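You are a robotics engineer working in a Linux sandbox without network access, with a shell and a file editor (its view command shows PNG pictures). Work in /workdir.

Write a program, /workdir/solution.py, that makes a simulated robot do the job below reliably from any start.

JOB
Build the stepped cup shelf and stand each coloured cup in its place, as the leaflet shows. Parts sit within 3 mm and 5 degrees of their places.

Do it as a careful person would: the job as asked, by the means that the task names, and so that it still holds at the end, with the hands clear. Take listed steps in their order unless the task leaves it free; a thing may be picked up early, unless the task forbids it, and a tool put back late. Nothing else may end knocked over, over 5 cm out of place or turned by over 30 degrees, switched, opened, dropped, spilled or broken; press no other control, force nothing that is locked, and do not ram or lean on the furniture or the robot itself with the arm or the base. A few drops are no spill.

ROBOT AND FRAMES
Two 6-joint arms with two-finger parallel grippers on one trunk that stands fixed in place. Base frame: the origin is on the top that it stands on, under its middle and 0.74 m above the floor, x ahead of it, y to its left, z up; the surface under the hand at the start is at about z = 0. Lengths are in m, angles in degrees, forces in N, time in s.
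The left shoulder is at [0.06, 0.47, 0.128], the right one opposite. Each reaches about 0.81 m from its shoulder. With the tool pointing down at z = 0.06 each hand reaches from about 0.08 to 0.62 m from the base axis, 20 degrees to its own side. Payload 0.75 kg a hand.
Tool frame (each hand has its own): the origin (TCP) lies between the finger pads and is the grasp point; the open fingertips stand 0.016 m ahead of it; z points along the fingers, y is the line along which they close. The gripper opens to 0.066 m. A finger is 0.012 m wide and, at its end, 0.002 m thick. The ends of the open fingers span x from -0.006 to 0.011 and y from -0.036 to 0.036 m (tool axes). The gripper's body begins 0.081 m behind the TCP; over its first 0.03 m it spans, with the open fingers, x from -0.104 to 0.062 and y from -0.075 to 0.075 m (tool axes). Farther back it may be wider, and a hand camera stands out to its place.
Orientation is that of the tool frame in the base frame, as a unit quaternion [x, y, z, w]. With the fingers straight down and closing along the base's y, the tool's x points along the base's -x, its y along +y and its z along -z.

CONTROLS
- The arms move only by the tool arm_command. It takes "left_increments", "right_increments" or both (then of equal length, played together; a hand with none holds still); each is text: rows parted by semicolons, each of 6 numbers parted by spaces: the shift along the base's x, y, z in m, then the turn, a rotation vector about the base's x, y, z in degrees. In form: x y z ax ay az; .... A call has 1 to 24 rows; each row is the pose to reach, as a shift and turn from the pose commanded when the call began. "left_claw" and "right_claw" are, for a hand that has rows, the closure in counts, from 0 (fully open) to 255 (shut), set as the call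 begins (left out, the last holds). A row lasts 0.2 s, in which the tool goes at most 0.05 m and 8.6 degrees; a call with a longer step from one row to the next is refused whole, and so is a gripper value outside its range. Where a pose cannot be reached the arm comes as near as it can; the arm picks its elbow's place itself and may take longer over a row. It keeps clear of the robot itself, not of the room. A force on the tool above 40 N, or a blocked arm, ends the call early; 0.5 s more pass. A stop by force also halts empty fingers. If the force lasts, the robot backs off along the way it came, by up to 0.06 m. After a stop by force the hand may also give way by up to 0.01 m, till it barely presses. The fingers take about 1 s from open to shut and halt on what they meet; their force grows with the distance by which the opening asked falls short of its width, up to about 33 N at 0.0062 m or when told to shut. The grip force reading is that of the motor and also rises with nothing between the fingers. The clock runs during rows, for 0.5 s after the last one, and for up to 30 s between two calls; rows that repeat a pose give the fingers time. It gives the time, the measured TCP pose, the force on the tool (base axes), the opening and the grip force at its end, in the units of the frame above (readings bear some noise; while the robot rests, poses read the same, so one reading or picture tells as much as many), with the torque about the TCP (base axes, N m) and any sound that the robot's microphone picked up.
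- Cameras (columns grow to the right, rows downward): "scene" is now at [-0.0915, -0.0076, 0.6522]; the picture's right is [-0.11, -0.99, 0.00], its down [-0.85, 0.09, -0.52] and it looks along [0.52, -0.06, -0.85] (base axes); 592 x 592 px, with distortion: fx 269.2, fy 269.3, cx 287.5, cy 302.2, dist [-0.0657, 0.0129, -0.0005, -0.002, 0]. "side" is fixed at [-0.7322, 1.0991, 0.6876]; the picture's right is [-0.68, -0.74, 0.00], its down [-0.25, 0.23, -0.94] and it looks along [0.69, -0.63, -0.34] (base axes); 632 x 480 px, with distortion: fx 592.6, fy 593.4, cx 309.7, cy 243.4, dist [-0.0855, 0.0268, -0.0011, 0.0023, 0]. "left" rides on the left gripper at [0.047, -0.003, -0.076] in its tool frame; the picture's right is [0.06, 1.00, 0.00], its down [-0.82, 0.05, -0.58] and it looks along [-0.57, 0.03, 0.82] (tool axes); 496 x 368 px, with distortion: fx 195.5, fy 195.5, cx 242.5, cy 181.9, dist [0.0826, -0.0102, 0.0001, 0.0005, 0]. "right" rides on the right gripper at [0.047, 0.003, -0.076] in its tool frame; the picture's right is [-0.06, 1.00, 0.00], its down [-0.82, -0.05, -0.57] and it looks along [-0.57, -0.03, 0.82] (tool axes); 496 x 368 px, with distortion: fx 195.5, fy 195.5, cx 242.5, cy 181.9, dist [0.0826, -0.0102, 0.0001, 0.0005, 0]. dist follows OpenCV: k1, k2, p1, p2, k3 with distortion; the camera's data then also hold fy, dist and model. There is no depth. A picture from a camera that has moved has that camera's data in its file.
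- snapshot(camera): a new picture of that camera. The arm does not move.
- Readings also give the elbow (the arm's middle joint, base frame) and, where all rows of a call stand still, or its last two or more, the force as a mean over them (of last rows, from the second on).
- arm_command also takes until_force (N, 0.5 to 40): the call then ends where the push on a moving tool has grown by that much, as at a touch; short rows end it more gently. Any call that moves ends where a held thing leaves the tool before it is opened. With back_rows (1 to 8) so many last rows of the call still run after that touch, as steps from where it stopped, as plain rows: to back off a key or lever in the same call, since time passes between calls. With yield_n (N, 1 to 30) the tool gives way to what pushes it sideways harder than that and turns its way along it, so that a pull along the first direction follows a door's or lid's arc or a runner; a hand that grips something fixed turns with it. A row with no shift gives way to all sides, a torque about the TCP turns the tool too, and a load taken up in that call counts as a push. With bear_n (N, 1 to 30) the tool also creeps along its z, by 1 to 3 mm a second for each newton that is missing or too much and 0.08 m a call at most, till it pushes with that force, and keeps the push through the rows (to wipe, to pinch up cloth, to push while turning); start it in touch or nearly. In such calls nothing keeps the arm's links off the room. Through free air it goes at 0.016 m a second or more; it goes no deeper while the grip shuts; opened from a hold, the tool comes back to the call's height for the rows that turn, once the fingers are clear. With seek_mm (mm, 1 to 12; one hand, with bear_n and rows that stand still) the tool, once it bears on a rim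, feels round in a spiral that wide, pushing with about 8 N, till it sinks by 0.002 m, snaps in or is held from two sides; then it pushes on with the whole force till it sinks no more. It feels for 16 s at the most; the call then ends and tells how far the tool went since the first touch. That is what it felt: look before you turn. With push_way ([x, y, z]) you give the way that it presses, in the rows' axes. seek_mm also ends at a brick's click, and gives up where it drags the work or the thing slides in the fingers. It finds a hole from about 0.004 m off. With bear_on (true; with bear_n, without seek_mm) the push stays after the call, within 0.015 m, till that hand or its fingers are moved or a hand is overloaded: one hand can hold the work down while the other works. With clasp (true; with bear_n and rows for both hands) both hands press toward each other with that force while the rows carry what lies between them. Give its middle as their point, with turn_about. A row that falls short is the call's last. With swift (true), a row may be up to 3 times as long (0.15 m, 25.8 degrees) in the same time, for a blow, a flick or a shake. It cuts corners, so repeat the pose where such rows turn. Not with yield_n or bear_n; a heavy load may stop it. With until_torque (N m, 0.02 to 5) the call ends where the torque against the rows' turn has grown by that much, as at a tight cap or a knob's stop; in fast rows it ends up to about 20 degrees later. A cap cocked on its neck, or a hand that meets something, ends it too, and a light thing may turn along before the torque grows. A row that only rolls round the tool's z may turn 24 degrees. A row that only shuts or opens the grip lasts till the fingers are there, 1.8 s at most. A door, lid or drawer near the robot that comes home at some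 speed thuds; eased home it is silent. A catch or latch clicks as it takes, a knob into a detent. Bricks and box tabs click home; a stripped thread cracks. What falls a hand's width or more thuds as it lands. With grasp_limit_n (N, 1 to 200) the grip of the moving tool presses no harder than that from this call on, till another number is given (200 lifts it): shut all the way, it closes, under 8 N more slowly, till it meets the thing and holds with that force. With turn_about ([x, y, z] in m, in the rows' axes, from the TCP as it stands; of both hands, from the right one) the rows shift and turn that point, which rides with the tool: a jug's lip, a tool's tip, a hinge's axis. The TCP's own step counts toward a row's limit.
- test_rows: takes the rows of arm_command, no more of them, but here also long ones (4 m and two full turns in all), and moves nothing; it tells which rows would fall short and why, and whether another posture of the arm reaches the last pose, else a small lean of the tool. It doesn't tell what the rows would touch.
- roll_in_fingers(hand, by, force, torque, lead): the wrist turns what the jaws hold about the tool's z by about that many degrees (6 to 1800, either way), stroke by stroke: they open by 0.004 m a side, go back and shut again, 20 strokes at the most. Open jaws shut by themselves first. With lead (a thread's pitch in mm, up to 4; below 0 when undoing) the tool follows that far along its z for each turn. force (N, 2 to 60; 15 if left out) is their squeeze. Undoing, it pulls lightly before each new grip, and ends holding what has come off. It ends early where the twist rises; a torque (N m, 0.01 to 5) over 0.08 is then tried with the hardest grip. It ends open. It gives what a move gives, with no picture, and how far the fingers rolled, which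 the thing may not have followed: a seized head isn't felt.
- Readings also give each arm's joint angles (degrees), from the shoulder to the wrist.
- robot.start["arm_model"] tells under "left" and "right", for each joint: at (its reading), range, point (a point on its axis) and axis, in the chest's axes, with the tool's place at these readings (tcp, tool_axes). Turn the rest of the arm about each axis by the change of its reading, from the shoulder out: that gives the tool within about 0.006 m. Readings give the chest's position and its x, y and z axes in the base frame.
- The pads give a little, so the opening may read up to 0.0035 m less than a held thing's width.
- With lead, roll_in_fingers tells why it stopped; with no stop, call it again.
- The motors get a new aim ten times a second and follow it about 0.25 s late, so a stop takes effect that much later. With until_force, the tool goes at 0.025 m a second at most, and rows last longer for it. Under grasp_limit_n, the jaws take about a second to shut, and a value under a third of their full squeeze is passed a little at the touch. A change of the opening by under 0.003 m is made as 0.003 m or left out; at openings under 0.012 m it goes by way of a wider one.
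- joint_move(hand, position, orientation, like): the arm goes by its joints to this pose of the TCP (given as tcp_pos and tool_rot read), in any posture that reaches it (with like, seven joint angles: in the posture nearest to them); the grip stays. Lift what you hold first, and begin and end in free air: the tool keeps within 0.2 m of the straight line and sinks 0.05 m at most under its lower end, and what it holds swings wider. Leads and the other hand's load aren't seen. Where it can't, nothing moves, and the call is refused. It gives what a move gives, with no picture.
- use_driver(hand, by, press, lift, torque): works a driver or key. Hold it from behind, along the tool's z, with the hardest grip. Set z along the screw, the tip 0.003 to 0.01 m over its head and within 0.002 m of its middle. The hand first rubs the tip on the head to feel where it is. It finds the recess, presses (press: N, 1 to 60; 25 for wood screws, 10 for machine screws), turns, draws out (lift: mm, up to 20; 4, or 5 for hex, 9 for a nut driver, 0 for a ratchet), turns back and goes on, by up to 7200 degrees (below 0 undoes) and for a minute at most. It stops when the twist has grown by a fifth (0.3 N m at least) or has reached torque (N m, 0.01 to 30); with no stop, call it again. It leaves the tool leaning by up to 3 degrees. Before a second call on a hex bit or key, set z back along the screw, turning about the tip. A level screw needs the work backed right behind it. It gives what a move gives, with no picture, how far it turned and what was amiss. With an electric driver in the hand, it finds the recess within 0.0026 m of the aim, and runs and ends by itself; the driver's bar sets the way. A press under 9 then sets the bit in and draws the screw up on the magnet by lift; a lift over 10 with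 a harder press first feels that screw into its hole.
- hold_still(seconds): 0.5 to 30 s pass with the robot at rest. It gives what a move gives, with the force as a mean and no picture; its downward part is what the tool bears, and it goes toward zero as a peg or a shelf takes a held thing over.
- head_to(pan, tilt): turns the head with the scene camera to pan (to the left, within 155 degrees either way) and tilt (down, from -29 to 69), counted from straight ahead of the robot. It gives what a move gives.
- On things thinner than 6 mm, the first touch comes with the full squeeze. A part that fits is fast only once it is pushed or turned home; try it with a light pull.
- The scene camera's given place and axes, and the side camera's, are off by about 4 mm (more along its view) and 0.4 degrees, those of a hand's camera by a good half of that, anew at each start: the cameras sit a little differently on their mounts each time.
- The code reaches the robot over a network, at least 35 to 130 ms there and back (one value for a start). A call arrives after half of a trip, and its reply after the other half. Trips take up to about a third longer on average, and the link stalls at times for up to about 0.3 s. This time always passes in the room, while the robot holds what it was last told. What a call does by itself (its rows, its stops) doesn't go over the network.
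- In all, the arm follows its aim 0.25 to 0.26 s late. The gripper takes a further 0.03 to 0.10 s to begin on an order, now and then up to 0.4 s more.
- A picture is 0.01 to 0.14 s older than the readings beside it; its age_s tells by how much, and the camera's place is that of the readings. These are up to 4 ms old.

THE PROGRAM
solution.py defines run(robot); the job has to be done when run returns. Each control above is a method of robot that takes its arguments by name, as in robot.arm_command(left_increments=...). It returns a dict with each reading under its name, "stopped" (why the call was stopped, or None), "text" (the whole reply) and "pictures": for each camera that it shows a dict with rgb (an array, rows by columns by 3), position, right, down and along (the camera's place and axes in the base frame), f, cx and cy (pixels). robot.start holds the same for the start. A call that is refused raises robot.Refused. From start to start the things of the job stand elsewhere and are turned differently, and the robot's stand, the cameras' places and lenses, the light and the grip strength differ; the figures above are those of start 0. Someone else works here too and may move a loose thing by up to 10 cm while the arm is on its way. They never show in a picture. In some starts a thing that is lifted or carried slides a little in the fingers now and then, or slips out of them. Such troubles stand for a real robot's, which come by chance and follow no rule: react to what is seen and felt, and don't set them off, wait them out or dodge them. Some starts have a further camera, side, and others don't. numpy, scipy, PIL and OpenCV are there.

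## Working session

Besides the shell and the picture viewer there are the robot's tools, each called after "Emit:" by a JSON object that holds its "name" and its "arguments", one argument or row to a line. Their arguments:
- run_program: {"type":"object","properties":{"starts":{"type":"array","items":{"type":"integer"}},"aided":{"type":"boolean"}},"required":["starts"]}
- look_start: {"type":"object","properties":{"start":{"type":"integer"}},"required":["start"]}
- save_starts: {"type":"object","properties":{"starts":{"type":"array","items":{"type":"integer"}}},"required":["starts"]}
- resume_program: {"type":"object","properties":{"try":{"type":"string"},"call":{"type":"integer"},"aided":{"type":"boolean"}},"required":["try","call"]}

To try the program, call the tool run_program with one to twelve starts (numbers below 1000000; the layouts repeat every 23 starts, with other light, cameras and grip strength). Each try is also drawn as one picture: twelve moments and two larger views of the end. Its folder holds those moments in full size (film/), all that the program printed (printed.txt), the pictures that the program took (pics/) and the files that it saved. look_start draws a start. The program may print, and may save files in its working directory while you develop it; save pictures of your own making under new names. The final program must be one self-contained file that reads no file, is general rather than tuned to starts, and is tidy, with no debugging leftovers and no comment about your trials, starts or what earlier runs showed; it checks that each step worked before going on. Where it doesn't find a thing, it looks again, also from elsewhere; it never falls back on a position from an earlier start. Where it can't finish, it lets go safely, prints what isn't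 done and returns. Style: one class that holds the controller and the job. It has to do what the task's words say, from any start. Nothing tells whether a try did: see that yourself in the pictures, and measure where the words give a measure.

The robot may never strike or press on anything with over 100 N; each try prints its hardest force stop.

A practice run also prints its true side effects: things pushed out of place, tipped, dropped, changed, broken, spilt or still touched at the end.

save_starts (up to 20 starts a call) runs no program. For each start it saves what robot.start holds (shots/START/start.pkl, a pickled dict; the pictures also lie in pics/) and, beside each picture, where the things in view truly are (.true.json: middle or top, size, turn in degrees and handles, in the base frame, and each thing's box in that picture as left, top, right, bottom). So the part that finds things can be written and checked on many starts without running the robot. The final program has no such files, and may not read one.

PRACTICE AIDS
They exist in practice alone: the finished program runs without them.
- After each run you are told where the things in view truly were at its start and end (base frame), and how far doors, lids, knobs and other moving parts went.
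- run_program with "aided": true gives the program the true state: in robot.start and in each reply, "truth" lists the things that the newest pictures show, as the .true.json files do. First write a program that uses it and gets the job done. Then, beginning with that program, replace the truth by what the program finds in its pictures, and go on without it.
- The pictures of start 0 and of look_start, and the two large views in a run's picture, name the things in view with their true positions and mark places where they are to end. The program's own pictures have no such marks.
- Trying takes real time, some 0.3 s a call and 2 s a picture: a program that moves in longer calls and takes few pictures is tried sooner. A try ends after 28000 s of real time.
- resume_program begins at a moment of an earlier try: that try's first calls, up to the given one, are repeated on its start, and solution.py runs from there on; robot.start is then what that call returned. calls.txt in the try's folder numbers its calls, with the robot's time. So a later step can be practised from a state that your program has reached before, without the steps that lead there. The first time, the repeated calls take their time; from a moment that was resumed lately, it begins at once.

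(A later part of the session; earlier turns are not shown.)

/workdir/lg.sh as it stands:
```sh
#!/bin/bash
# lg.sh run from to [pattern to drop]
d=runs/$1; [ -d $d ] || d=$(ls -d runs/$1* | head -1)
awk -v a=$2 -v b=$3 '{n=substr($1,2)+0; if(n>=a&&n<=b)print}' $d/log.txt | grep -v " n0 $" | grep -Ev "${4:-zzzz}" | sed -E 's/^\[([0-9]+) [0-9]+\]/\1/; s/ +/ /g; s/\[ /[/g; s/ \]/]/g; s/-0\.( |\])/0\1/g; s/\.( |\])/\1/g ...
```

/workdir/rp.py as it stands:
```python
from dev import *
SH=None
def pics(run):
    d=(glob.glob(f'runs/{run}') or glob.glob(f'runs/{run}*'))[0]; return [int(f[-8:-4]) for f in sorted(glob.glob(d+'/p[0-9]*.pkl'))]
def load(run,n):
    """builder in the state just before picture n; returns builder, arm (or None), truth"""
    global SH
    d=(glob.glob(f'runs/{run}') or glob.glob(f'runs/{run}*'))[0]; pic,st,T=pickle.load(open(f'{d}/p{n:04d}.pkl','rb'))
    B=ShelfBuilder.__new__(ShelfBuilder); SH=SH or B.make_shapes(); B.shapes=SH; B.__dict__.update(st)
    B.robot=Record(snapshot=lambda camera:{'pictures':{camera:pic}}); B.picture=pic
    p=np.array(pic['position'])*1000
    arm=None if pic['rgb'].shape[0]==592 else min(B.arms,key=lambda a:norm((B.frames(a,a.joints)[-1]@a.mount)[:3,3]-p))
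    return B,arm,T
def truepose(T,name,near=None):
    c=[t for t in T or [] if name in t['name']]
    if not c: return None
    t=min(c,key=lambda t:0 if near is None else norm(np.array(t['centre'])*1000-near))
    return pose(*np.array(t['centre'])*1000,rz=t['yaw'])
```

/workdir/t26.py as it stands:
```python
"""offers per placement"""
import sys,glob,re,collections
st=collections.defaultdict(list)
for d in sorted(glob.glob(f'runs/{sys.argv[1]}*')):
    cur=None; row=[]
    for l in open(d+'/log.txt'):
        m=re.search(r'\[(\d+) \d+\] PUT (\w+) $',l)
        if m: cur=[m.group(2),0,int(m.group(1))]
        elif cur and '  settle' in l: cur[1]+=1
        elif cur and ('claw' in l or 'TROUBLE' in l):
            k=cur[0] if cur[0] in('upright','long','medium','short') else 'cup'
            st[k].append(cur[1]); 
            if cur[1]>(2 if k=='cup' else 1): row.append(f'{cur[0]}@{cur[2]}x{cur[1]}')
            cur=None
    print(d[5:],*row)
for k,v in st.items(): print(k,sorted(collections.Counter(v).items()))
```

Emit:
{"name": "run_program", "arguments": {
  "starts": [46,48,49,50,51,52,53,54,55,56,57,58],
  "aided": true
}}

```text
start 46: the program ran to its end; ended at 1163 s after 555 calls; force stops 0; side effects: none; picture: runs/026_start46/film.png
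truly, at the start (base frame, m): shelf plinth middle [0.257, -0.046, 0.012], turned 2.0 degrees; shelf upright middle [0.423, 0.333, 0.044], turned -93.0 degrees; shelf upright middle [0.42, 0.283, 0.044], turned -93.0 degrees; shelf upright middle [0.417, 0.234, 0.044], turned -93.0 degrees; glazed cup middle [0.085, 0.06, 0.015], turned -143.0 degrees; glazed cup middle [0.319, 0.189, 0.015], turned -2.0 degrees; long shelf board middle [0.399, -0.362, 0.018], turned -4.0 degrees; shelf upright middle [0.414, 0.184, 0.044], turned -93.0 degrees; shelf upright middle [0.511, 0.328, 0.044], turned -93.0 degrees; shelf upright middle [0.508, 0.278, 0.044], turned -93.0 degrees; glazed cup middle [0.333, 0.375, 0.015], turned -89.0 degrees; glazed cup middle [0.291, 0.102, 0.015], turned -134.0 degrees; medium shelf board middle [0.409, -0.549, 0.013], turned 109.0 degrees; shelf upright middle [0.505, 0.228, 0.044], turned -93.0 degrees; shelf upright middle [0.502, 0.178, 0.044], turned -93.0 degrees; glazed cup middle [0.13, 0.292, 0.015], turned -81.0 degrees
truly, at the end (base frame, m): shelf plinth middle [0.169, 0.023, 0.012], turned -80.0 degrees; shelf upright middle [0.189, -0.086, 0.12], turned 100.0 degrees; shelf upright middle [0.192, -0.108, 0.052], turned -80.0 degrees; shelf upright middle [0.164, 0.052, 0.052], turned -80.0 degrees; glazed cup middle [0.155, 0.102, 0.039], turned 177.0 degrees; glazed cup middle [0.162, 0.069, 0.243], turned -37.0 degrees; long shelf board middle [0.169, 0.022, 0.086], turned -80.0 degrees; shelf upright middle [0.146, 0.152, 0.052], turned -80.0 degrees; shelf upright middle [0.169, 0.03, 0.188], turned -80.0 degrees; shelf upright middle [0.155, 0.109, 0.188], turned 100.0 degrees; glazed cup middle [0.162, 0.067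, 0.107], turned -34.0 degrees; glazed cup middle [0.181, -0.042, 0.107], turned -125.0 degrees; medium shelf board middle [0.17, 0.022, 0.154], turned -80.0 degrees; shelf upright middle [0.173, 0.002, 0.12], turned -80.0 degrees; shelf upright middle [0.151, 0.13, 0.12], turned -80.0 degrees; glazed cup middle [0.182, -0.042, 0.175], turned 3.0 degrees
[404] build 12 left arm has stopped short: stopped in row 8 (left hand): held thing l
The shelf is built and the cups stand in their places.
worst cup 2.1 wood 1.6 tilt 0 built 17
calls 555 t 1162.8

start 48: the program ran to its end; ended at 1753 s after 878 calls; force stops 0; side effects: none; picture: runs/026_start48/film.png
truly, at the start (base frame, m): shelf plinth middle [0.34, -0.05, 0.012], turned -90.0 degrees; shelf upright middle [0.419, 0.323, 0.044], turned -90.0 degrees; shelf upright middle [0.419, 0.273, 0.044], turned -90.0 degrees; shelf upright middle [0.42, 0.223, 0.044], turned -90.0 degrees; glazed cup middle [0.214, 0.182, 0.015], turned 175.0 degrees; glazed cup middle [-0.006, 0.097, 0.015], turned -128.0 degrees; long shelf board middle [0.381, -0.35, 0.018], turned -5.0 degrees; shelf upright middle [0.42, 0.173, 0.044], turned -90.0 degrees; shelf upright middle [0.507, 0.323, 0.044], turned -90.0 degrees; shelf upright middle [0.507, 0.273, 0.044], turned -90.0 degrees; glazed cup middle [0.162, 0.079, 0.015], turned 103.0 degrees; glazed cup middle [0.288, 0.193, 0.015], turned -131.0 degrees; medium shelf board middle [0.283, -0.567, 0.006], turned 19.0 degrees; shelf upright middle [0.508, 0.223, 0.044], turned -90.0 degrees; shelf upright middle [0.508, 0.173, 0.044], turned -90.0 degrees; glazed cup middle [0.45, 0.032, 0.015], turned 71.0 degrees
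truly, at the end (base frame, m): shelf plinth middle [0.209, 0.029, 0.012], turned -88.0 degrees; shelf upright middle [0.214, -0.081, 0.12], turned 92.0 degrees; shelf upright middle [0.214, -0.103, 0.052], turned -88.0 degrees; shelf upright middle [0.208, 0.059, 0.052], turned -88.0 degrees; glazed cup middle [0.206, 0.111, 0.039], turned 162.0 degrees; glazed cup middle [0.21, -0.022, 0.039], turned -76.0 degrees; long shelf board middle [0.209, 0.029, 0.086], turned -88.0 degrees; shelf upright middle [0.204, 0.161, 0.052], turned 92.0 degrees; shelf upright middle [0.21, 0.037, 0.188], turned -88.0 degrees; shelf upright middle [0.206, 0.117, 0.188], turned -88.0 degrees; glazed cup middle [0.207, 0.074, 0.107], turned 119.0 degrees; glazed cup middle [0.212, -0.035, 0.107], turned -67.0 degrees; medium shelf board middle [0.21, 0.029, 0.154], turned -88.0 degrees; shelf upright middle [0.21, 0.009, 0.12], turned -88.0 degrees; shelf upright middle [0.205, 0.139, 0.12], turned -88.0 degrees; glazed cup middle [0.213, -0.036, 0.175], turned 89.0 degrees
[436] build 11 medium part lies otherwise than planned
[648] build 11 medium part does not go home
[663] build 11 medium part lies otherwise than planned
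[674] build 11 medium part lies otherwise than planned
[684] build 11 medium part lies otherwise than planned
[695] build 11 medium part has moved
The shelf is built and the cups stand in their places.
worst cup 1.5 wood 1.3 tilt 0 built 17
calls 878 t 1753.0

start 49: the program ran to its end; ended at 1257 s after 872 calls; force stops 0; side effects: none; picture: runs/026_start49/film.png
truly, at the start (base frame, m): shelf plinth middle [0.312, 0.018, 0.012], turned -95.0 degrees; shelf upright middle [0.368, 0.395, 0.044], turned -103.0 degrees; shelf upright middle [0.357, 0.346, 0.044], turned -103.0 degrees; shelf upright middle [0.346, 0.297, 0.044], turned -103.0 degrees; glazed cup middle [0.15, -0.037, 0.015], turned 123.0 degrees; glazed cup middle [0.338, 0.5, 0.015], turned 109.0 degrees; long shelf board middle [0.348, -0.312, 0.018], turned 4.0 degrees; shelf upright middle [0.335, 0.249, 0.044], turned -103.0 degrees; shelf upright middle [0.454, 0.375, 0.044], turned -103.0 degrees; shelf upright middle [0.443, 0.327, 0.044], turned -103.0 degrees; glazed cup middle [0.099, 0.15, 0.015], turned 105.0 degrees; glazed cup middle [0.208, 0.415, 0.015], turned -17.0 degrees; medium shelf board middle [0.317, -0.487, 0.014], turned -127.0 degrees; shelf upright middle [0.432, 0.278, 0.044], turned -103.0 degrees; shelf upright middle [0.421, 0.229, 0.044], turned -103.0 degrees; glazed cup middle [0.06, 0.222, 0.015], turned -154.0 degrees
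truly, at the end (base frame, m): shelf plinth middle [0.207, 0.032, 0.012], turned -91.0 degrees; shelf upright middle [0.208, 0.119, 0.188], turned 89.0 degrees; shelf upright middle [0.207, 0.011, 0.12], turned 89.0 degrees; shelf upright middle [0.204, -0.101, 0.052], turned 89.0 degrees; glazed cup middle [0.208, 0.113, 0.039], turned 94.0 degrees; glazed cup middle [0.207, 0.08, 0.243], turned 34.0 degrees; long shelf board middle [0.207, 0.031, 0.086], turned -91.0 degrees; shelf upright middle [0.21, 0.163, 0.052], turned 89.0 degrees; shelf upright middle [0.207, 0.039, 0.188], turned -91.0 degrees; shelf upright middle [0.205, -0.079, 0.12], turned 89.0 degrees; glazed cup middle [0.208, 0.077, 0.107], turned 118.0 degrees; glazed cup middle [0.206, -0.035, 0.107], turned -59.0 degrees; medium shelf board middle [0.207, 0.031, 0.154], turned -91.0 degrees; shelf upright middle [0.209, 0.141, 0.12], turned 89.0 degrees; shelf upright middle [0.208, 0.061, 0.052], turned -91.0 degrees; glazed cup middle [0.206, -0.033, 0.175], turned -50.0 degrees
[587] build 9 fingers have missed green part
[640] build 9 green part has moved
The shelf is built and the cups stand in their places.
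worst cup 2.0 wood 1.2 tilt 0 built 17
calls 872 t 1256.9

start 50: the program ran to its end; ended at 1203 s after 559 calls; force stops 0; side effects: none; picture: runs/026_start50/film.png
truly, at the start (base frame, m): shelf plinth middle [0.339, -0.028, 0.012], turned -91.0 degrees; shelf upright middle [0.43, 0.325, 0.044], turned -89.0 degrees; shelf upright middle [0.431, 0.275, 0.044], turned -89.0 degrees; shelf upright middle [0.432, 0.225, 0.044], turned -89.0 degrees; glazed cup middle [0.249, 0.184, 0.015], turned 13.0 degrees; glazed cup middle [0.203, 0.101, 0.015], turned 103.0 degrees; long shelf board middle [0.435, -0.564, 0.006], turned 9.0 degrees; shelf upright middle [0.433, 0.175, 0.044], turned -89.0 degrees; shelf upright middle [0.518, 0.326, 0.044], turned -89.0 degrees; shelf upright middle [0.519, 0.276, 0.044], turned -89.0 degrees; glazed cup middle [0.456, -0.104, 0.015], turned -142.0 degrees; glazed cup middle [0.457, 0.054, 0.015], turned 32.0 degrees; medium shelf board middle [0.331, -0.247, 0.018], turned -6.0 degrees; shelf upright middle [0.52, 0.227, 0.044], turned -89.0 degrees; shelf upright middle [0.521, 0.177, 0.044], turned -89.0 degrees; glazed cup middle [0.231, 0.02, 0.015], turned 71.0 degrees
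truly, at the end (base frame, m): shelf plinth middle [0.201, 0.031, 0.012], turned -91.0 degrees; shelf upright middle [0.201, 0.01, 0.12], turned 89.0 degrees; shelf upright middle [0.199, -0.102, 0.052], turned 89.0 degrees; shelf upright middle [0.202, 0.06, 0.052], turned 89.0 degrees; glazed cup middle [0.202, 0.111, 0.039], turned -1.0 degrees; glazed cup middle [0.201, -0.021, 0.039], turned 104.0 degrees; long shelf board middle [0.201, 0.03, 0.086], turned -91.0 degrees; shelf upright middle [0.203, 0.162, 0.052], turned -91.0 degrees; shelf upright middle [0.202, 0.038, 0.188], turned -91.0 degrees; shelf upright middle [0.203, 0.118, 0.188], turned -91.0 degrees; glazed cup middle [0.202, 0.075, 0.107], turned -111.0 degrees; glazed cup middle [0.2, -0.035, 0.107], turned -15.0 degrees; medium shelf board middle [0.202, 0.03, 0.154], turned -91.0 degrees; shelf upright middle [0.2, -0.08, 0.12], turned -91.0 degrees; shelf upright middle [0.203, 0.14, 0.12], turned -91.0 degrees; glazed cup middle [0.2, -0.035, 0.175], turned 69.0 degrees
The shelf is built and the cups stand in their places.
worst cup 1.3 wood 1.4 tilt 0 built 17
calls 559 t 1203.1

start 51: the program ran to its end; ended at 1200 s after 810 calls; force stops 0; side effects: none; picture: runs/026_start51/film.png
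truly, at the start (base frame, m): shelf plinth middle [0.244, -0.084, 0.012], turned 39.0 degrees; shelf upright middle [0.405, 0.324, 0.044], turned -83.0 degrees; shelf upright middle [0.411, 0.274, 0.044], turned -83.0 degrees; shelf upright middle [0.417, 0.224, 0.044], turned -83.0 degrees; glazed cup middle [0.212, 0.106, 0.015], turned -17.0 degrees; glazed cup middle [0.066, 0.316, 0.015], turned 154.0 degrees; long shelf board middle [0.32, -0.375, 0.018], turned -3.0 degrees; shelf upright middle [0.422, 0.175, 0.044], turned -83.0 degrees; shelf upright middle [0.493, 0.334, 0.044], turned -83.0 degrees; shelf upright middle [0.498, 0.284, 0.044], turned -83.0 degrees; glazed cup middle [0.305, 0.125, 0.015], turned -36.0 degrees; glazed cup middle [0.183, 0.38, 0.015], turned 29.0 degrees; medium shelf board middle [0.456, -0.475, 0.013], turned 5.0 degrees; shelf upright middle [0.504, 0.234, 0.044], turned -83.0 degrees; shelf upright middle [0.51, 0.185, 0.044], turned -83.0 degrees; glazed cup middle [0.34, 0.46, 0.015], turned 56.0 degrees
truly, at the end (base frame, m): shelf plinth middle [0.197, 0.048, 0.012], turned 87.0 degrees; shelf upright middle [0.198, 0.067, 0.12], turned -93.0 degrees; shelf upright middle [0.203, 0.18, 0.052], turned -93.0 degrees; shelf upright middle [0.196, 0.018, 0.052], turned -93.0 degrees; glazed cup middle [0.193, -0.033, 0.039], turned -52.0 degrees; glazed cup middle [0.196, -0.001, 0.243], turned -117.0 degrees; long shelf board middle [0.197, 0.047, 0.086], turned 87.0 degrees; shelf upright middle [0.191, -0.084, 0.052], turned -93.0 degrees; shelf upright middle [0.197, 0.039, 0.188], turned -92.0 degrees; shelf upright middle [0.194, -0.041, 0.188], turned -92.0 degrees; glazed cup middle [0.196, 0.002,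 0.107], turned 34.0 degrees; glazed cup middle [0.2, 0.112, 0.107], turned -49.0 degrees; medium shelf board middle [0.197, 0.047, 0.154], turned 87.0 degrees; shelf upright middle [0.202, 0.157, 0.12], turned -93.0 degrees; shelf upright middle [0.192, -0.063, 0.12], turned -93.0 degrees; glazed cup middle [0.2, 0.112, 0.175], turned -8.0 degrees
The shelf is built and the cups stand in their places.
worst cup 1.5 wood 1.4 tilt 0 built 17
calls 810 t 1200.2

start 52: the program ran to its end; ended at 1333 s after 596 calls; force stops 0; side effects: none; picture: runs/026_start52/film.png
truly, at the start (base frame, m): shelf plinth middle [0.226, -0.008, 0.012], turned -13.0 degrees; shelf upright middle [0.346, 0.275, 0.044], turned -88.0 degrees; shelf upright middle [0.349, 0.225, 0.044], turned -88.0 degrees; shelf upright middle [0.351, 0.175, 0.044], turned -88.0 degrees; glazed cup middle [0.361, 0.367, 0.015], turned 111.0 degrees; glazed cup middle [0.145, 0.303, 0.015], turned 177.0 degrees; long shelf board middle [0.287, -0.308, 0.018], turned 1.0 degrees; shelf upright middle [0.353, 0.125, 0.044], turned -88.0 degrees; shelf upright middle [0.434, 0.279, 0.044], turned -88.0 degrees; shelf upright middle [0.436, 0.229, 0.044], turned -88.0 degrees; glazed cup middle [0.238, 0.199, 0.015], turned -158.0 degrees; glazed cup middle [0.651, 0.192, 0.015], turned -166.0 degrees; medium shelf board middle [0.309, -0.475, 0.018], turned 15.0 degrees; shelf upright middle [0.439, 0.179, 0.044], turned -88.0 degrees; shelf upright middle [0.441, 0.129, 0.044], turned -88.0 degrees; glazed cup middle [0.448, 0.367, 0.015], turned 11.0 degrees
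truly, at the end (base frame, m): shelf plinth middle [0.194, 0.029, 0.012], turned -90.0 degrees; shelf upright middle [0.195, -0.082, 0.12], turned -90.0 degrees; shelf upright middle [0.195, -0.103, 0.052], turned 90.0 degrees; shelf upright middle [0.194, 0.059, 0.052], turned 90.0 degrees; glazed cup middle [0.194, 0.11, 0.039], turned 66.0 degrees; glazed cup middle [0.195, 0.076, 0.243], turned 162.0 degrees; long shelf board middle [0.194, 0.028, 0.086], turned -90.0 degrees; shelf upright middle [0.194, 0.161, 0.052], turned 90.0 degrees; shelf upright middle [0.194, 0.036, 0.188], turned 90.0 degrees; shelf upright middle [0.194, 0.116, 0.188], turned -90.0 degrees; glazed cup middle [0.194, 0.073, 0.107], turned 144.0 degrees; glazed cup middle [0.195, -0.037, 0.107], turned -136.0 degrees; medium shelf board middle [0.194, 0.028, 0.154], turned -90.0 degrees; shelf upright middle [0.194, 0.008, 0.12], turned -90.0 degrees; shelf upright middle [0.194, 0.138, 0.12], turned -90.0 degrees; glazed cup middle [0.195, -0.037, 0.175], turned 11.0 degrees
[66] slide white part has moved
The shelf is built and the cups stand in their places.
worst cup 1.6 wood 1.2 tilt 0 built 17
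calls 596 t 1332.8

start 53: the program ran to its end; ended at 1350 s after 670 calls; force stops 0; side effects: none; picture: runs/026_start53/film.png
truly, at the start (base frame, m): shelf plinth middle [0.34, -0.05, 0.012], turned -90.0 degrees; shelf upright middle [0.362, 0.306, 0.044], turned -87.0 degrees; shelf upright middle [0.364, 0.256, 0.044], turned -87.0 degrees; shelf upright middle [0.367, 0.206, 0.044], turned -87.0 degrees; glazed cup middle [0.228, 0.339, 0.015], turned 56.0 degrees; glazed cup middle [0.148, 0.092, 0.015], turned -83.0 degrees; long shelf board middle [0.235, -0.258, 0.006], turned -88.0 degrees; shelf upright middle [0.369, 0.156, 0.044], turned -87.0 degrees; shelf upright middle [0.449, 0.311, 0.044], turned -87.0 degrees; shelf upright middle [0.452, 0.261, 0.044], turned -87.0 degrees; glazed cup middle [0.359, 0.411, 0.015], turned -155.0 degrees; glazed cup middle [0.125, 0.301, 0.015], turned -96.0 degrees; medium shelf board middle [0.438, -0.502, 0.013], turned -170.0 degrees; shelf upright middle [0.454, 0.211, 0.044], turned -87.0 degrees; shelf upright middle [0.457, 0.161, 0.044], turned -87.0 degrees; glazed cup middle [0.225, -0.052, 0.015], turned -17.0 degrees
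truly, at the end (base frame, m): shelf plinth middle [0.195, 0.031, 0.012], turned -78.0 degrees; shelf upright middle [0.219, -0.077, 0.12], turned 102.0 degrees; shelf upright middle [0.223, -0.098, 0.052], turned -78.0 degrees; shelf upright middle [0.188, 0.06, 0.052], turned -78.0 degrees; glazed cup middle [0.177, 0.111, 0.039], turned 24.0 degrees; glazed cup middle [0.185, 0.078, 0.243], turned -56.0 degrees; long shelf board middle [0.195, 0.031, 0.086], turned -78.0 degrees; shelf upright middle [0.167, 0.16, 0.052], turned 102.0 degrees; shelf upright middle [0.194, 0.038, 0.188], turned 102.0 degrees; shelf upright middle [0.177, 0.117, 0.188], turned -78.0 degrees; glazed cup middle [0.186, 0.074, 0.107], turned -175.0 degrees; glazed cup middle [0.209, -0.032, 0.107], turned -98.0 degrees; medium shelf board middle [0.195, 0.031, 0.154], turned -78.0 degrees; shelf upright middle [0.2, 0.011, 0.12], turned -78.0 degrees; shelf upright middle [0.172, 0.138, 0.12], turned -78.0 degrees; glazed cup middle [0.209, -0.033, 0.175], turned -21.0 degrees
[49] slide fingers have missed long part
[53] slide long part has moved
The shelf is built and the cups stand in their places.
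worst cup 1.2 wood 1.1 tilt 0 built 17
calls 670 t 1349.9

start 54: the program ran to its end; ended at 1232 s after 705 calls; force stops 0; side effects: none; picture: runs/026_start54/film.png
truly, at the start (base frame, m): shelf plinth middle [0.278, -0.006, 0.012], turned -178.0 degrees; shelf upright middle [0.37, 0.345, 0.044], turned -106.0 degrees; shelf upright middle [0.356, 0.296, 0.044], turned -106.0 degrees; shelf upright middle [0.343, 0.248, 0.044], turned -106.0 degrees; glazed cup middle [0.624, 0.261, 0.015], turned -62.0 degrees; glazed cup middle [0.047, 0.313, 0.015], turned -27.0 degrees; long shelf board middle [0.297, -0.13, 0.006], turned 0.0 degrees; shelf upright middle [0.329, 0.2, 0.044], turned -106.0 degrees; shelf upright middle [0.455, 0.32, 0.044], turned -106.0 degrees; shelf upright middle [0.441, 0.272, 0.044], turned -106.0 degrees; glazed cup middle [0.179, 0.109, 0.015], turned 3.0 degrees; glazed cup middle [0.374, 0.421, 0.015], turned -14.0 degrees; medium shelf board middle [0.325, -0.52, 0.013], turned -50.0 degrees; shelf upright middle [0.427, 0.224, 0.044], turned -106.0 degrees; shelf upright middle [0.413, 0.176, 0.044], turned -106.0 degrees; glazed cup middle [0.29, 0.1, 0.015], turned 85.0 degrees
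truly, at the end (base frame, m): shelf plinth middle [0.202, 0.048, 0.012], turned 88.0 degrees; shelf upright middle [0.199, -0.041, 0.188], turned 88.0 degrees; shelf upright middle [0.202, 0.067, 0.12], turned 88.0 degrees; shelf upright middle [0.201, 0.017, 0.052], turned 88.0 degrees; glazed cup middle [0.2, -0.034, 0.039], turned -138.0 degrees; glazed cup middle [0.2, -0.001, 0.243], turned 77.0 degrees; long shelf board middle [0.202, 0.047, 0.086], turned 88.0 degrees; shelf upright middle [0.198, -0.084, 0.052], turned 88.0 degrees; shelf upright middle [0.201, 0.039, 0.188], turned 88.0 degrees; shelf upright middle [0.205, 0.157, 0.12], turned -92.0 degrees; glazed cup middle [0.2, 0.003, 0.107], turned 3.0 degrees; glazed cup middle [0.204, 0.113, 0.107], turned -45.0 degrees; medium shelf board middle [0.202, 0.047, 0.154], turned 88.0 degrees; shelf upright middle [0.198, -0.063, 0.12], turned -91.0 degrees; shelf upright middle [0.206, 0.179, 0.052], turned -92.0 degrees; glazed cup middle [0.204, 0.113, 0.175], turned -44.0 degrees
The shelf is built and the cups stand in their places.
worst cup 1.2 wood 1.3 tilt 0 built 17
calls 705 t 1231.4

start 55: the program ran to its end; ended at 1171 s after 601 calls; force stops 0; side effects: none; picture: runs/026_start55/film.png
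truly, at the start (base frame, m): shelf plinth middle [0.297, -0.039, 0.012], turned -107.0 degrees; shelf upright middle [0.347, 0.315, 0.044], turned -90.0 degrees; shelf upright middle [0.347, 0.265, 0.044], turned -90.0 degrees; shelf upright middle [0.346, 0.215, 0.044], turned -90.0 degrees; glazed cup middle [0.569, 0.311, 0.015], turned -163.0 degrees; glazed cup middle [0.442, 0.085, 0.015], turned -147.0 degrees; long shelf board middle [0.364, -0.39, 0.018], turned -1.0 degrees; shelf upright middle [0.346, 0.165, 0.044], turned -90.0 degrees; shelf upright middle [0.435, 0.314, 0.044], turned -90.0 degrees; shelf upright middle [0.435, 0.264, 0.044], turned -90.0 degrees; glazed cup middle [0.06, 0.274, 0.015], turned 152.0 degrees; glazed cup middle [0.177, 0.29, 0.015], turned 64.0 degrees; medium shelf board middle [0.42, -0.533, 0.016], turned -29.0 degrees; shelf upright middle [0.434, 0.214, 0.044], turned -90.0 degrees; shelf upright middle [0.434, 0.164, 0.044], turned -90.0 degrees; glazed cup middle [0.252, 0.232, 0.015], turned -172.0 degrees
truly, at the end (base frame, m): shelf plinth middle [0.199, 0.032, 0.012], turned -85.0 degrees; shelf upright middle [0.209, -0.078, 0.12], turned 95.0 degrees; shelf upright middle [0.189, 0.142, 0.12], turned 95.0 degrees; shelf upright middle [0.197, 0.062, 0.052], turned 95.0 degrees; glazed cup middle [0.192, 0.113, 0.039], turned 112.0 degrees; glazed cup middle [0.203, -0.019, 0.039], turned 172.0 degrees; long shelf board middle [0.199, 0.032, 0.086], turned -85.0 degrees; shelf upright middle [0.187, 0.163, 0.052], turned 95.0 degrees; shelf upright middle [0.198, 0.04, 0.188], turned 95.0 degrees; shelf upright middle [0.19, 0.12, 0.188], turned 96.0 degrees; glazed cup middle [0.195, 0.077, 0.107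], turned 170.0 degrees; glazed cup middle [0.205, -0.032, 0.107], turned 38.0 degrees; medium shelf board middle [0.199, 0.032, 0.154], turned -85.0 degrees; shelf upright middle [0.201, 0.012, 0.12], turned -85.0 degrees; shelf upright middle [0.211, -0.1, 0.052], turned -85.0 degrees; glazed cup middle [0.205, -0.033, 0.175], turned 147.0 degrees
The shelf is built and the cups stand in their places.
worst cup 0.8 wood 0.9 tilt 0 built 17
calls 601 t 1170.8

start 56: the program ran to its end; ended at 1395 s after 621 calls; force stops 0; side effects: none; picture: runs/026_start56/film.png
truly, at the start (base frame, m): shelf plinth middle [0.348, -0.148, 0.012], turned -88.0 degrees; shelf upright middle [0.337, 0.287, 0.044], turned -91.0 degrees; shelf upright middle [0.337, 0.237, 0.044], turned -91.0 degrees; shelf upright middle [0.336, 0.187, 0.044], turned -91.0 degrees; glazed cup middle [0.579, 0.299, 0.015], turned -179.0 degrees; glazed cup middle [0.189, 0.089, 0.015], turned 101.0 degrees; long shelf board middle [0.355, -0.475, 0.018], turned 0.0 degrees; shelf upright middle [0.336, 0.137, 0.044], turned -91.0 degrees; shelf upright middle [0.425, 0.286, 0.044], turned -91.0 degrees; shelf upright middle [0.425, 0.236, 0.044], turned -91.0 degrees; glazed cup middle [0.145, -0.157, 0.015], turned -55.0 degrees; glazed cup middle [0.23, -0.134, 0.015], turned -120.0 degrees; medium shelf board middle [0.263, -0.65, 0.006], turned 125.0 degrees; shelf upright middle [0.424, 0.186, 0.044], turned -91.0 degrees; shelf upright middle [0.424, 0.136, 0.044], turned -91.0 degrees; glazed cup middle [0.461, -0.072, 0.015], turned 23.0 degrees
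truly, at the end (base frame, m): shelf plinth middle [0.187, 0.01, 0.012], turned -95.0 degrees; shelf upright middle [0.196, 0.098, 0.188], turned -95.0 degrees; shelf upright middle [0.186, -0.01, 0.12], turned 85.0 degrees; shelf upright middle [0.19, 0.04, 0.052], turned 85.0 degrees; glazed cup middle [0.194, 0.091, 0.039], turned 132.0 degrees; glazed cup middle [0.182, -0.041, 0.039], turned 17.0 degrees; long shelf board middle [0.187, 0.01, 0.086], turned -95.0 degrees; shelf upright middle [0.2, 0.142, 0.052], turned -95.0 degrees; shelf upright middle [0.189, 0.018, 0.188], turned 85.0 degrees; shelf upright middle [0.177, -0.1, 0.12], turned 84.0 degrees; glazed cup middle [0.192, 0.054, 0.107], turned -32.0 degrees; glazed cup middle [0.182, -0.055, 0.107], turned 158.0 degrees; medium shelf board middle [0.188, 0.01, 0.154], turned -95.0 degrees; shelf upright middle [0.198, 0.119, 0.12], turned -95.0 degrees; shelf upright middle [0.175, -0.121, 0.052], turned -95.0 degrees; glazed cup middle [0.181, -0.055, 0.175], turned 47.0 degrees
[78] slide shelf is not where it was
[140] recover the right arm has stopped short: stopped in row 4 (right hand): the he
[140] slide right arm has stopped short: stopped in row 4 (right hand): held thing
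[169] build 0 upright part has moved
The shelf is built and the cups stand in their places.
worst cup 1.3 wood 1.2 tilt 0 built 17
calls 621 t 1394.5

start 57: the program ran to its end; ended at 1233 s after 562 calls; force stops 0; side effects: none; picture: runs/026_start57/film.png
truly, at the start (base frame, m): shelf plinth middle [0.169, -0.058, 0.012], turned 92.0 degrees; shelf upright middle [0.326, 0.28, 0.044], turned -94.0 degrees; shelf upright middle [0.323, 0.231, 0.044], turned -94.0 degrees; shelf upright middle [0.319, 0.181, 0.044], turned -94.0 degrees; glazed cup middle [0.39, 0.452, 0.015], turned -125.0 degrees; glazed cup middle [0.036, 0.087, 0.015], turned 152.0 degrees; long shelf board middle [0.378, -0.38, 0.018], turned 4.0 degrees; shelf upright middle [0.315, 0.131, 0.044], turned -94.0 degrees; shelf upright middle [0.414, 0.274, 0.044], turned -94.0 degrees; shelf upright middle [0.41, 0.224, 0.044], turned -94.0 degrees; glazed cup middle [0.194, 0.232, 0.015], turned 79.0 degrees; glazed cup middle [0.226, 0.151, 0.015], turned -93.0 degrees; medium shelf board middle [0.414, -0.197, 0.014], turned 77.0 degrees; shelf upright middle [0.407, 0.174, 0.044], turned -94.0 degrees; shelf upright middle [0.403, 0.124, 0.044], turned -94.0 degrees; glazed cup middle [0.292, 0.387, 0.015], turned 174.0 degrees
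truly, at the end (base frame, m): shelf plinth middle [0.175, 0.05, 0.012], turned 90.0 degrees; shelf upright middle [0.176, 0.16, 0.12], turned -90.0 degrees; shelf upright middle [0.176, 0.182, 0.052], turned -90.0 degrees; shelf upright middle [0.175, 0.02, 0.052], turned -90.0 degrees; glazed cup middle [0.175, -0.03, 0.039], turned 145.0 degrees; glazed cup middle [0.175, 0.001, 0.243], turned 169.0 degrees; long shelf board middle [0.176, 0.05, 0.086], turned 90.0 degrees; shelf upright middle [0.175, -0.082, 0.052], turned -90.0 degrees; shelf upright middle [0.176, 0.042, 0.188], turned 90.0 degrees; shelf upright middle [0.176, -0.038, 0.188], turned 90.0 degrees; glazed cup middle [0.176, 0.005, 0.107], turned 93.0 degrees; glazed cup middle [0.176, 0.114, 0.107], turned -6.0 degrees; medium shelf board middle [0.176, 0.05, 0.154], turned 90.0 degrees; shelf upright middle [0.176, 0.07, 0.12], turned -90.0 degrees; shelf upright middle [0.175, -0.06, 0.12], turned -90.0 degrees; glazed cup middle [0.176, 0.115, 0.175], turned 127.0 degrees
[506] build 15 right arm has stopped short: stopped in row 8 (right hand): held thing
The shelf is built and the cups stand in their places.
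worst cup 1.4 wood 1.2 tilt 0 built 17
calls 562 t 1233.1

start 58: the program ran to its end; ended at 1126 s after 612 calls; force stops 0; side effects: none; picture: runs/026_start58/film.png
truly, at the start (base frame, m): shelf plinth middle [0.187, -0.196, 0.012], turned 87.0 degrees; shelf upright middle [0.432, 0.226, 0.044], turned -88.0 degrees; shelf upright middle [0.434, 0.176, 0.044], turned -88.0 degrees; shelf upright middle [0.436, 0.126, 0.044], turned -88.0 degrees; glazed cup middle [0.382, -0.184, 0.015], turned 115.0 degrees; glazed cup middle [0.311, 0.348, 0.015], turned -97.0 degrees; long shelf board middle [0.335, -0.431, 0.018], turned -3.0 degrees; shelf upright middle [0.438, 0.076, 0.044], turned -88.0 degrees; shelf upright middle [0.52, 0.229, 0.044], turned -88.0 degrees; shelf upright middle [0.522, 0.179, 0.044], turned -88.0 degrees; glazed cup middle [0.159, 0.151, 0.015], turned -4.0 degrees; glazed cup middle [0.344, 0.002, 0.015], turned 158.0 degrees; medium shelf board middle [0.217, -0.615, 0.006], turned -4.0 degrees; shelf upright middle [0.524, 0.129, 0.044], turned -88.0 degrees; shelf upright middle [0.525, 0.079, 0.044], turned -88.0 degrees; glazed cup middle [0.264, 0.194, 0.015], turned 21.0 degrees
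truly, at the end (base frame, m): shelf plinth middle [0.177, 0.046, 0.012], turned 89.0 degrees; shelf upright middle [0.176, -0.065, 0.12], turned 89.0 degrees; shelf upright middle [0.179, 0.177, 0.052], turned 89.0 degrees; shelf upright middle [0.177, 0.015, 0.052], turned 89.0 degrees; glazed cup middle [0.175, -0.036, 0.039], turned 144.0 degrees; glazed cup middle [0.176, -0.003, 0.243], turned 171.0 degrees; long shelf board middle [0.177, 0.045, 0.086], turned 89.0 degrees; shelf upright middle [0.175, -0.087, 0.052], turned -91.0 degrees; shelf upright middle [0.177, 0.037, 0.188], turned -91.0 degrees; shelf upright middle [0.179, 0.155, 0.12], turned -91.0 degrees; glazed cup middle [0.176, 0.0, 0.107], turned 68.0 degrees; glazed cup middle [0.177, 0.111, 0.107], turned 141.0 degrees; medium shelf board middle [0.177, 0.045, 0.154], turned 89.0 degrees; shelf upright middle [0.177, 0.065, 0.12], turned -91.0 degrees; shelf upright middle [0.176, -0.043, 0.188], turned -91.0 degrees; glazed cup middle [0.178, 0.11, 0.175], turned -27.0 degrees
[387] build 9 a finger came down on something beside green part
[445] build 11 medium part has moved
The shelf is built and the cups stand in their places.
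worst cup 1.4 wood 1.1 tilt 0 built 17
calls 612 t 1126.3
```

```bash
cd /workdir; export OMP_NUM_THREADS=1 OPENBLAS_NUM_THREADS=1; python3 t26.py 026; python3 t29.py 026 | tail -1; ./lg.sh 026_start48 425 470 "fit (upright|white|red|green|yellow|blue|fingers)|plinth true"
```

```text
026_start46
026_start48 upright@136x2 medium@451x16
026_start49
026_start50
026_start51 upright@243x3 medium@644x3
026_start52 upright@173x2
026_start53
026_start54 upright@380x2
026_start55
026_start56 upright@495x2
026_start57
026_start58
upright [(1, 91), (2, 4), (3, 1)]
cup [(1, 79)]
long [(1, 12)]
medium [(1, 11), (3, 1), (16, 1)]
short [(1, 12)]
67 est mean [-0.1  0.1] sd [0.7 0.5] true mean [0.0 0.2] sd [0.9 0.7] true-est [0.1 0.1] [0.8 0.7]
428 ===== build_in 11 cpu 82
429 travel right [211.1 29.7 201.8] room 25
430 fit plinth 12 m0.43 n411 [0.4 -0.5 -0.3 -0.2 0.1 0]
430 look right shelf True d3 off [1 -0.1 0.2 -2.1 -1.7 1.3 0.5 -0.1 0.6 0.1 -0.2 0] w66.0
430 PICK medium right lean 10 cost 0.27 [293.9 -561 10.8]
433 travel right [291.5 -561.3 73.6] room 26
434 look right shelf False d3 off [1 -0.1 0.2 -2.1 -1.7 1.3 0.5 -0.1 0.6 0.1 -0.2 0] w66.0
434 fit medium 1 m0.34 n209 [7.3 4.7 -6 -1.2 -3.6 1.2]
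434 fit medium 1 m0.18 n193 [-12.9 -4.9 -4.9 0.5 1.6 0.5]
434 measure medium [(70.3, 11.1, 0.34), (54.6, -3.4, 0.18)]
434 fit medium 1 m0.35 n211 [-5.8 9.5 -5.6 -1.3 -3.6 1.1]
434 fit medium 1 m0.41 n196 [-5.6 -9.8 -4.6 0.6 -0.9 0.5]
434 measure medium [(72.7, 11.5, 0.35), (78.6, 15.4, 0.41)]
434 fit medium 1 m0.34 n208 [-3.4 -4.3 -5.8 -1 -3.6 1.1]
434 fit medium 1 m0.41 n195 [-8 4 -4.7 0.4 -0.9 0.5]
434 measure medium [(70.9, 10.0, 0.34), (78.0, 14.7, 0.41)]
434 fit medium 1 m0.31 n217 [9.1 -8.8 -4.9 -0.5 1.1 0.5]
434 fit medium 1 m0.13 n191 [-12.6 9.1 -5.7 0.3 2.5 0.9]
434 measure medium [(67.4, -2.3, 0.31), (47.7, -7.6, 0.13)]
434 fit medium 1 m0.11 n213 [10.5 0 -4.9 -0.4 1.3 0.4]
434 fit medium 1 m0.17 n211 [27.4 0.1 -2.4 0.9 -3.2 0.1]
434 measure medium [(58.8, -12.7, 0.11), (53.4, -9.9, 0.17)]
434 fit medium 1 m0.11 n214 [8.2 13.9 -4.6 -0.8 1.4 0.4]
434 fit medium 1 m0.19 n194 [22.3 -11 5.5 0.3 -1.7 0.8]
434 measure medium [(55.4, -12.8, 0.11), (45.1, -8.4, 0.19)]
434 fit medium 1 m0.23 n212 [6.8 17 1.1 1.6 -6 -1.4]
434 fit medium 1 m0.17 n192 [-12.3 -16.8 2 -1 4.2 -1.2]
434 measure medium [(50.6, -0.6, 0.23), (38.5, -7.0, 0.17)]
436 look right shelf False d3 off [1 -0.1 0.2 -2.1 -1.7 1.3 0.5 -0.1 0.6 0.1 -0.2 0] w66.0
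436 fit medium 1 m0.34 n214 [-0.4 0.2 -2.4 0.1 0.3 0.4]
436 fit medium 1 m0.36 n201 [-11.1 -0.5 -1.9 -0.9 -4.9 -0.4]
436 measure medium [(74.5, 6.7, 0.34), (84.0, 11.8, 0.36)]
436 fit medium 1 m0.17 n227 [3.3 5.4 -0.9 0.5 4.1 -0.4]
436 fit medium 1 m0.36 n199 [1.9 -5.5 -0.6 -1 -4.9 -0.4]
436 measure medium [(70.2, -11.3, 0.17), (83.8, 11.4, 0.36)]
436 fit medium 1 m0.17 n226 [5.5 -8.4 -1.5 0.7 4.1 -0.4]
436 fit medium 1 m0.36 n201 [-0.3 8.3 -1.2 -1 -4.9 -0.4]
436 measure medium [(68.9, -11.2, 0.17), (84.0, 11.6, 0.36)]
436 fit medium 1 m0.24 n221 [1.4 -13.3 -1.7 0.8 4.3 -0.4]
436 fit medium 1 m0.37 n198 [-13.2 13.4 -2.6 -0.9 -4.9 -0.4]
436 measure medium [(70.2, -6.9, 0.24), (78.5, 10.7, 0.37)]
436 fit medium 1 m0.12 n216 [1.1 -4.4 -1.3 0.4 4.4 -0.5]
436 fit medium 1 m0.12 n192 [-13 4.7 -3.5 0 -0.5 0.4]
436 measure medium [(66.4, -11.4, 0.12), (51.8, -7.6, 0.12)]
436 fit medium 1 m0.17 n221 [3.4 9.4 -0.2 0.8 6.3 -0.4]
436 fit medium 1 m0.19 n195 [-15.9 -9.3 -2.2 -0.5 -2.3 -0.5]
436 measure medium [(66.0, -8.9, 0.17), (61.2, -1.9, 0.19)]
436 fit medium 1 m0.25 n219 [-2.9 14.3 -0.1 0.6 4.1 -0.4]
436 fit medium 1 m0.36 n199 [-9 -14.3 -1.2 -0.9 -4.9 -0.5]
436 measure medium [(69.1, -6.6, 0.25), (81.7, 11.9, 0.36)]
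436 TROUBLE the medium part lies otherwise than planned
436 RECOVER
437 claw (66,) w66.0 f 0.0
438 follow 1 miss [1.1 0] F [-0.2 1.5 -2.6]
439 claw (66,) w66.0 f 0.1
439 ===== build_in 11 cpu 85
441 travel right [211.5 23.5 200.2] room 26
442 fit plinth 12 m0.41 n496 [0.1 -0.3 -0.1 0.1 0 0.2]
442 look right shelf True d2 off [1 -0.1 0.1 -2.1 -1.7 1.3 0.5 0.2 0.5 0.1 -0.2 0] w66.0
442 PICK medium right lean -20 cost 0.30 [309.7 -549.7 4]
445 travel right [304.8 -550.6 65.1] room 26
446 look right shelf False d2 off [1 -0.1 0.1 -2.1 -1.7 1.3 0.5 0.2 0.5 0.1 -0.2 0] w66.0
446 fit medium 1 m0.33 n236 [-0.6 0.5 0.7 -0.4 -0.1 0]
446 fit medium 1 m0.12 n259 [0.3 -0.4 0.8 0.1 -0.1 0]
446 measure medium [(82.3, 10.8, 0.33), (67.1, -11.5, 0.12)]
446 fit medium 1 m0.33 n236 [12.4 -4.4 0.8 -0.5 -0.1 0]
446 fit medium 1 m0.14 n256 [-6.6 4.5 0.8 -0.1 -0.2 0]
446 measure medium [(79.9, 9.7, 0.33), (64.0, -11.9, 0.14)]
446 fit medium 1 m0.33 n236 [10.2 9.4 0.6 -0.4 -0.1 0]
446 fit medium 1 m0.15 n255 [-4.5 -9.3 0.6 0.1 -0.4 0.1]
446 measure medium [(80.0, 10.4, 0.33), (62.3, -11.2, 0.15)]
446 fit medium 1 m0.33 n236 [-2.9 14.3 0.5 -0.5 -0.1 0]
446 fit medium 1 m0.18 n263 [-9.1 -14.3 0.5 0.6 0.4 0]
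446 measure medium [(79.5, 10.7, 0.33), (65.1, -11.4, 0.18)]
446 fit medium 1 m0.33 n236 [-13.7 5.4 0.7 -0.4 0 0]
446 fit medium 1 m0.17 n257 [10.9 -5.4 0.8 -0.1 -1.7 0.2]
446 measure medium [(79.9, 10.8, 0.33), (64.4, -8.5, 0.17)]
446 fit medium 1 m0.33 n237 [-11.4 -8.4 0.9 -0.4 -0.1 0]
446 fit medium 1 m0.17 n254 [8.7 8.4 1 -0.1 -1.6 0.2]
446 measure medium [(79.7, 10.2, 0.33), (63.2, -8.3, 0.17)]
446 fit medium 1 m0.33 n236 [1.7 -13.3 1 -0.5 -0.1 0]
446 fit medium 1 m0.16 n257 [3.8 13.3 1 0 -0.5 0.1]
446 measure medium [(80.1, 10.6, 0.33), (62.8, -10.6, 0.16)]
448 settle 2 [0.5 1.9]
449 follow 1 miss [1 -0.4] F [-2.1 -1.1 11.9]
450 claw (0, 200) w57.8 f 33.3
451 follow 1 miss [0.9 0.3] F [-0.7 -0.3 -4.9]
451 PUT medium 
454 travel right [211.5 23.8 210.7] room 30
456 fit medium 1 m0.38 n307 [-0.4 -0.1 -0.3 0.1 0.2 0.3]
456 fit medium 1 m0.38 n307 [-0.4 -0.1 -0.3 0.2 0.2 0.3]
456 fit medium 1 m0.37 n307 [-0.4 -0.1 7.6 0.1 0.2 0.3]
456 fit medium 1 m0.38 n307 [-0.4 -0.1 15.6 0.1 0.2 0.3]
456 fit medium 1 m0.38 n307 [-0.4 -0.2 23.6 0.1 0.2 0.3]
456 look right shelf False d2 off [1 -0.1 0.1 -2.1 -1.7 1.3 0.5 0.2 0.5 0.1 -0.2 0] w57.8
456 held true-est [19.6 -2.2 -75.3] yaw -88/-86.8 tilt 0/0.4
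458 fit medium 1 m0.28 n308 [0.1 0 0.1 0.1 0.1 0]
458 fit medium 1 m0.28 n308 [0.1 0 0.1 0.3 0.1 0]
458 fit medium 1 m0.29 n308 [0.1 -0.1 8.1 0.1 0.1 0]
458 fit medium 1 m0.28 n307 [0.1 -0.2 16.1 0 0.1 0]
458 fit medium 1 m0.28 n307 [0.2 -0.2 24 0.2 0.1 0]
458 fit plinth 12 m0.55 n164 [-0.3 1 -0.6 0.5 0.3 -0.2]
458 look right shelf True d3 off [1 -0.1 0.1 -2 -1.6 1.3 0.6 0.2 0.5 0.2 -0.2 0] w57.8
458 held true-est [101.6 -3.1 -0.6] yaw 92/-87.4 tilt 0/0.5
460 fit medium 1 m0.36 n305 [-0.1 0 0.1 -0.1 0.1 0]
460 fit medium 1 m0.36 n305 [-0.1 0 0.1 -0.2 0.1 0]
460 fit medium 1 m0.36 n306 [-0.1 0 8.1 -0.1 0 0]
460 fit medium 1 m0.36 n306 [-0.2 0 16 -0.1 0 0]
460 fit medium 1 m0.22 n289 [0.5 0 24.2 0.1 -3.3 0.9]
460 fit plinth 12 m0.51 n146 [0.2 0.9 0 0.3 -0.2 0.1]
460 look right shelf True d1 off [1 -0.1 0.1 -2 -1.7 1.3 0.5 0.2 0.4 0.2 -0.2 0] w57.8
460 held true-est [101 -3.1 -0.5] yaw 92/-87.3 tilt 0/0.4
465 settle 4 [0.3 -1.5]
466 follow 1 miss [4.5 9] F [2.2 3.5 9.7]
468 fit medium 1 m0.36 n306 [0 0 -0.3 0 -0.1 0]
468 fit medium 1 m0.37 n307 [0 0 -0.3 0.1 -0.1 0]
468 fit medium 1 m0.37 n308 [0.1 0 7.6 0.1 -0.1 0]
468 fit medium 1 m0.37 n308 [0.1 0 15.6 0.1 -0.2 0]
468 fit medium 1 m0.38 n308 [0.1 -0.1 23.6 0 -0.2 0]
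468 look right shelf False d1 off [1 -0.1 0.1 -2 -1.7 1.3 0.5 0.2 0.4 0.2 -0.2 0] w57.8
468 held true-est [18.7 -3.6 -73.6] yaw -88/-87.5 tilt 0/0.4
470 fit medium 1 m0.29 n307 [0.1 0 0.2 0 0.2 0]
470 fit medium 1 m0.28 n307 [0.1 0 0.2 0.2 0.1 0]
470 fit medium 1 m0.28 n306 [0.1 0 8.2 0 0.2 0]
470 fit medium 1 m0.28 n305 [0.1 0 16.1 0 0.1 0]
470 fit medium 1 m0.28 n309 [0.2 -0.1 24 0.2 0.1 0]
470 fit plinth 12 m0.55 n160 [-0.2 0.3 -0.1 0.3 0.3 -0.1]
470 look right shelf True d1 off [1 -0.1 0.1 -2 -1.6 1.3 0.6 0.2 0.4 0.2 -0.2 0] w57.8
470 held true-est [101.9 -2.9 -0.5] yaw 93/-87.0 tilt 0/0.3
```

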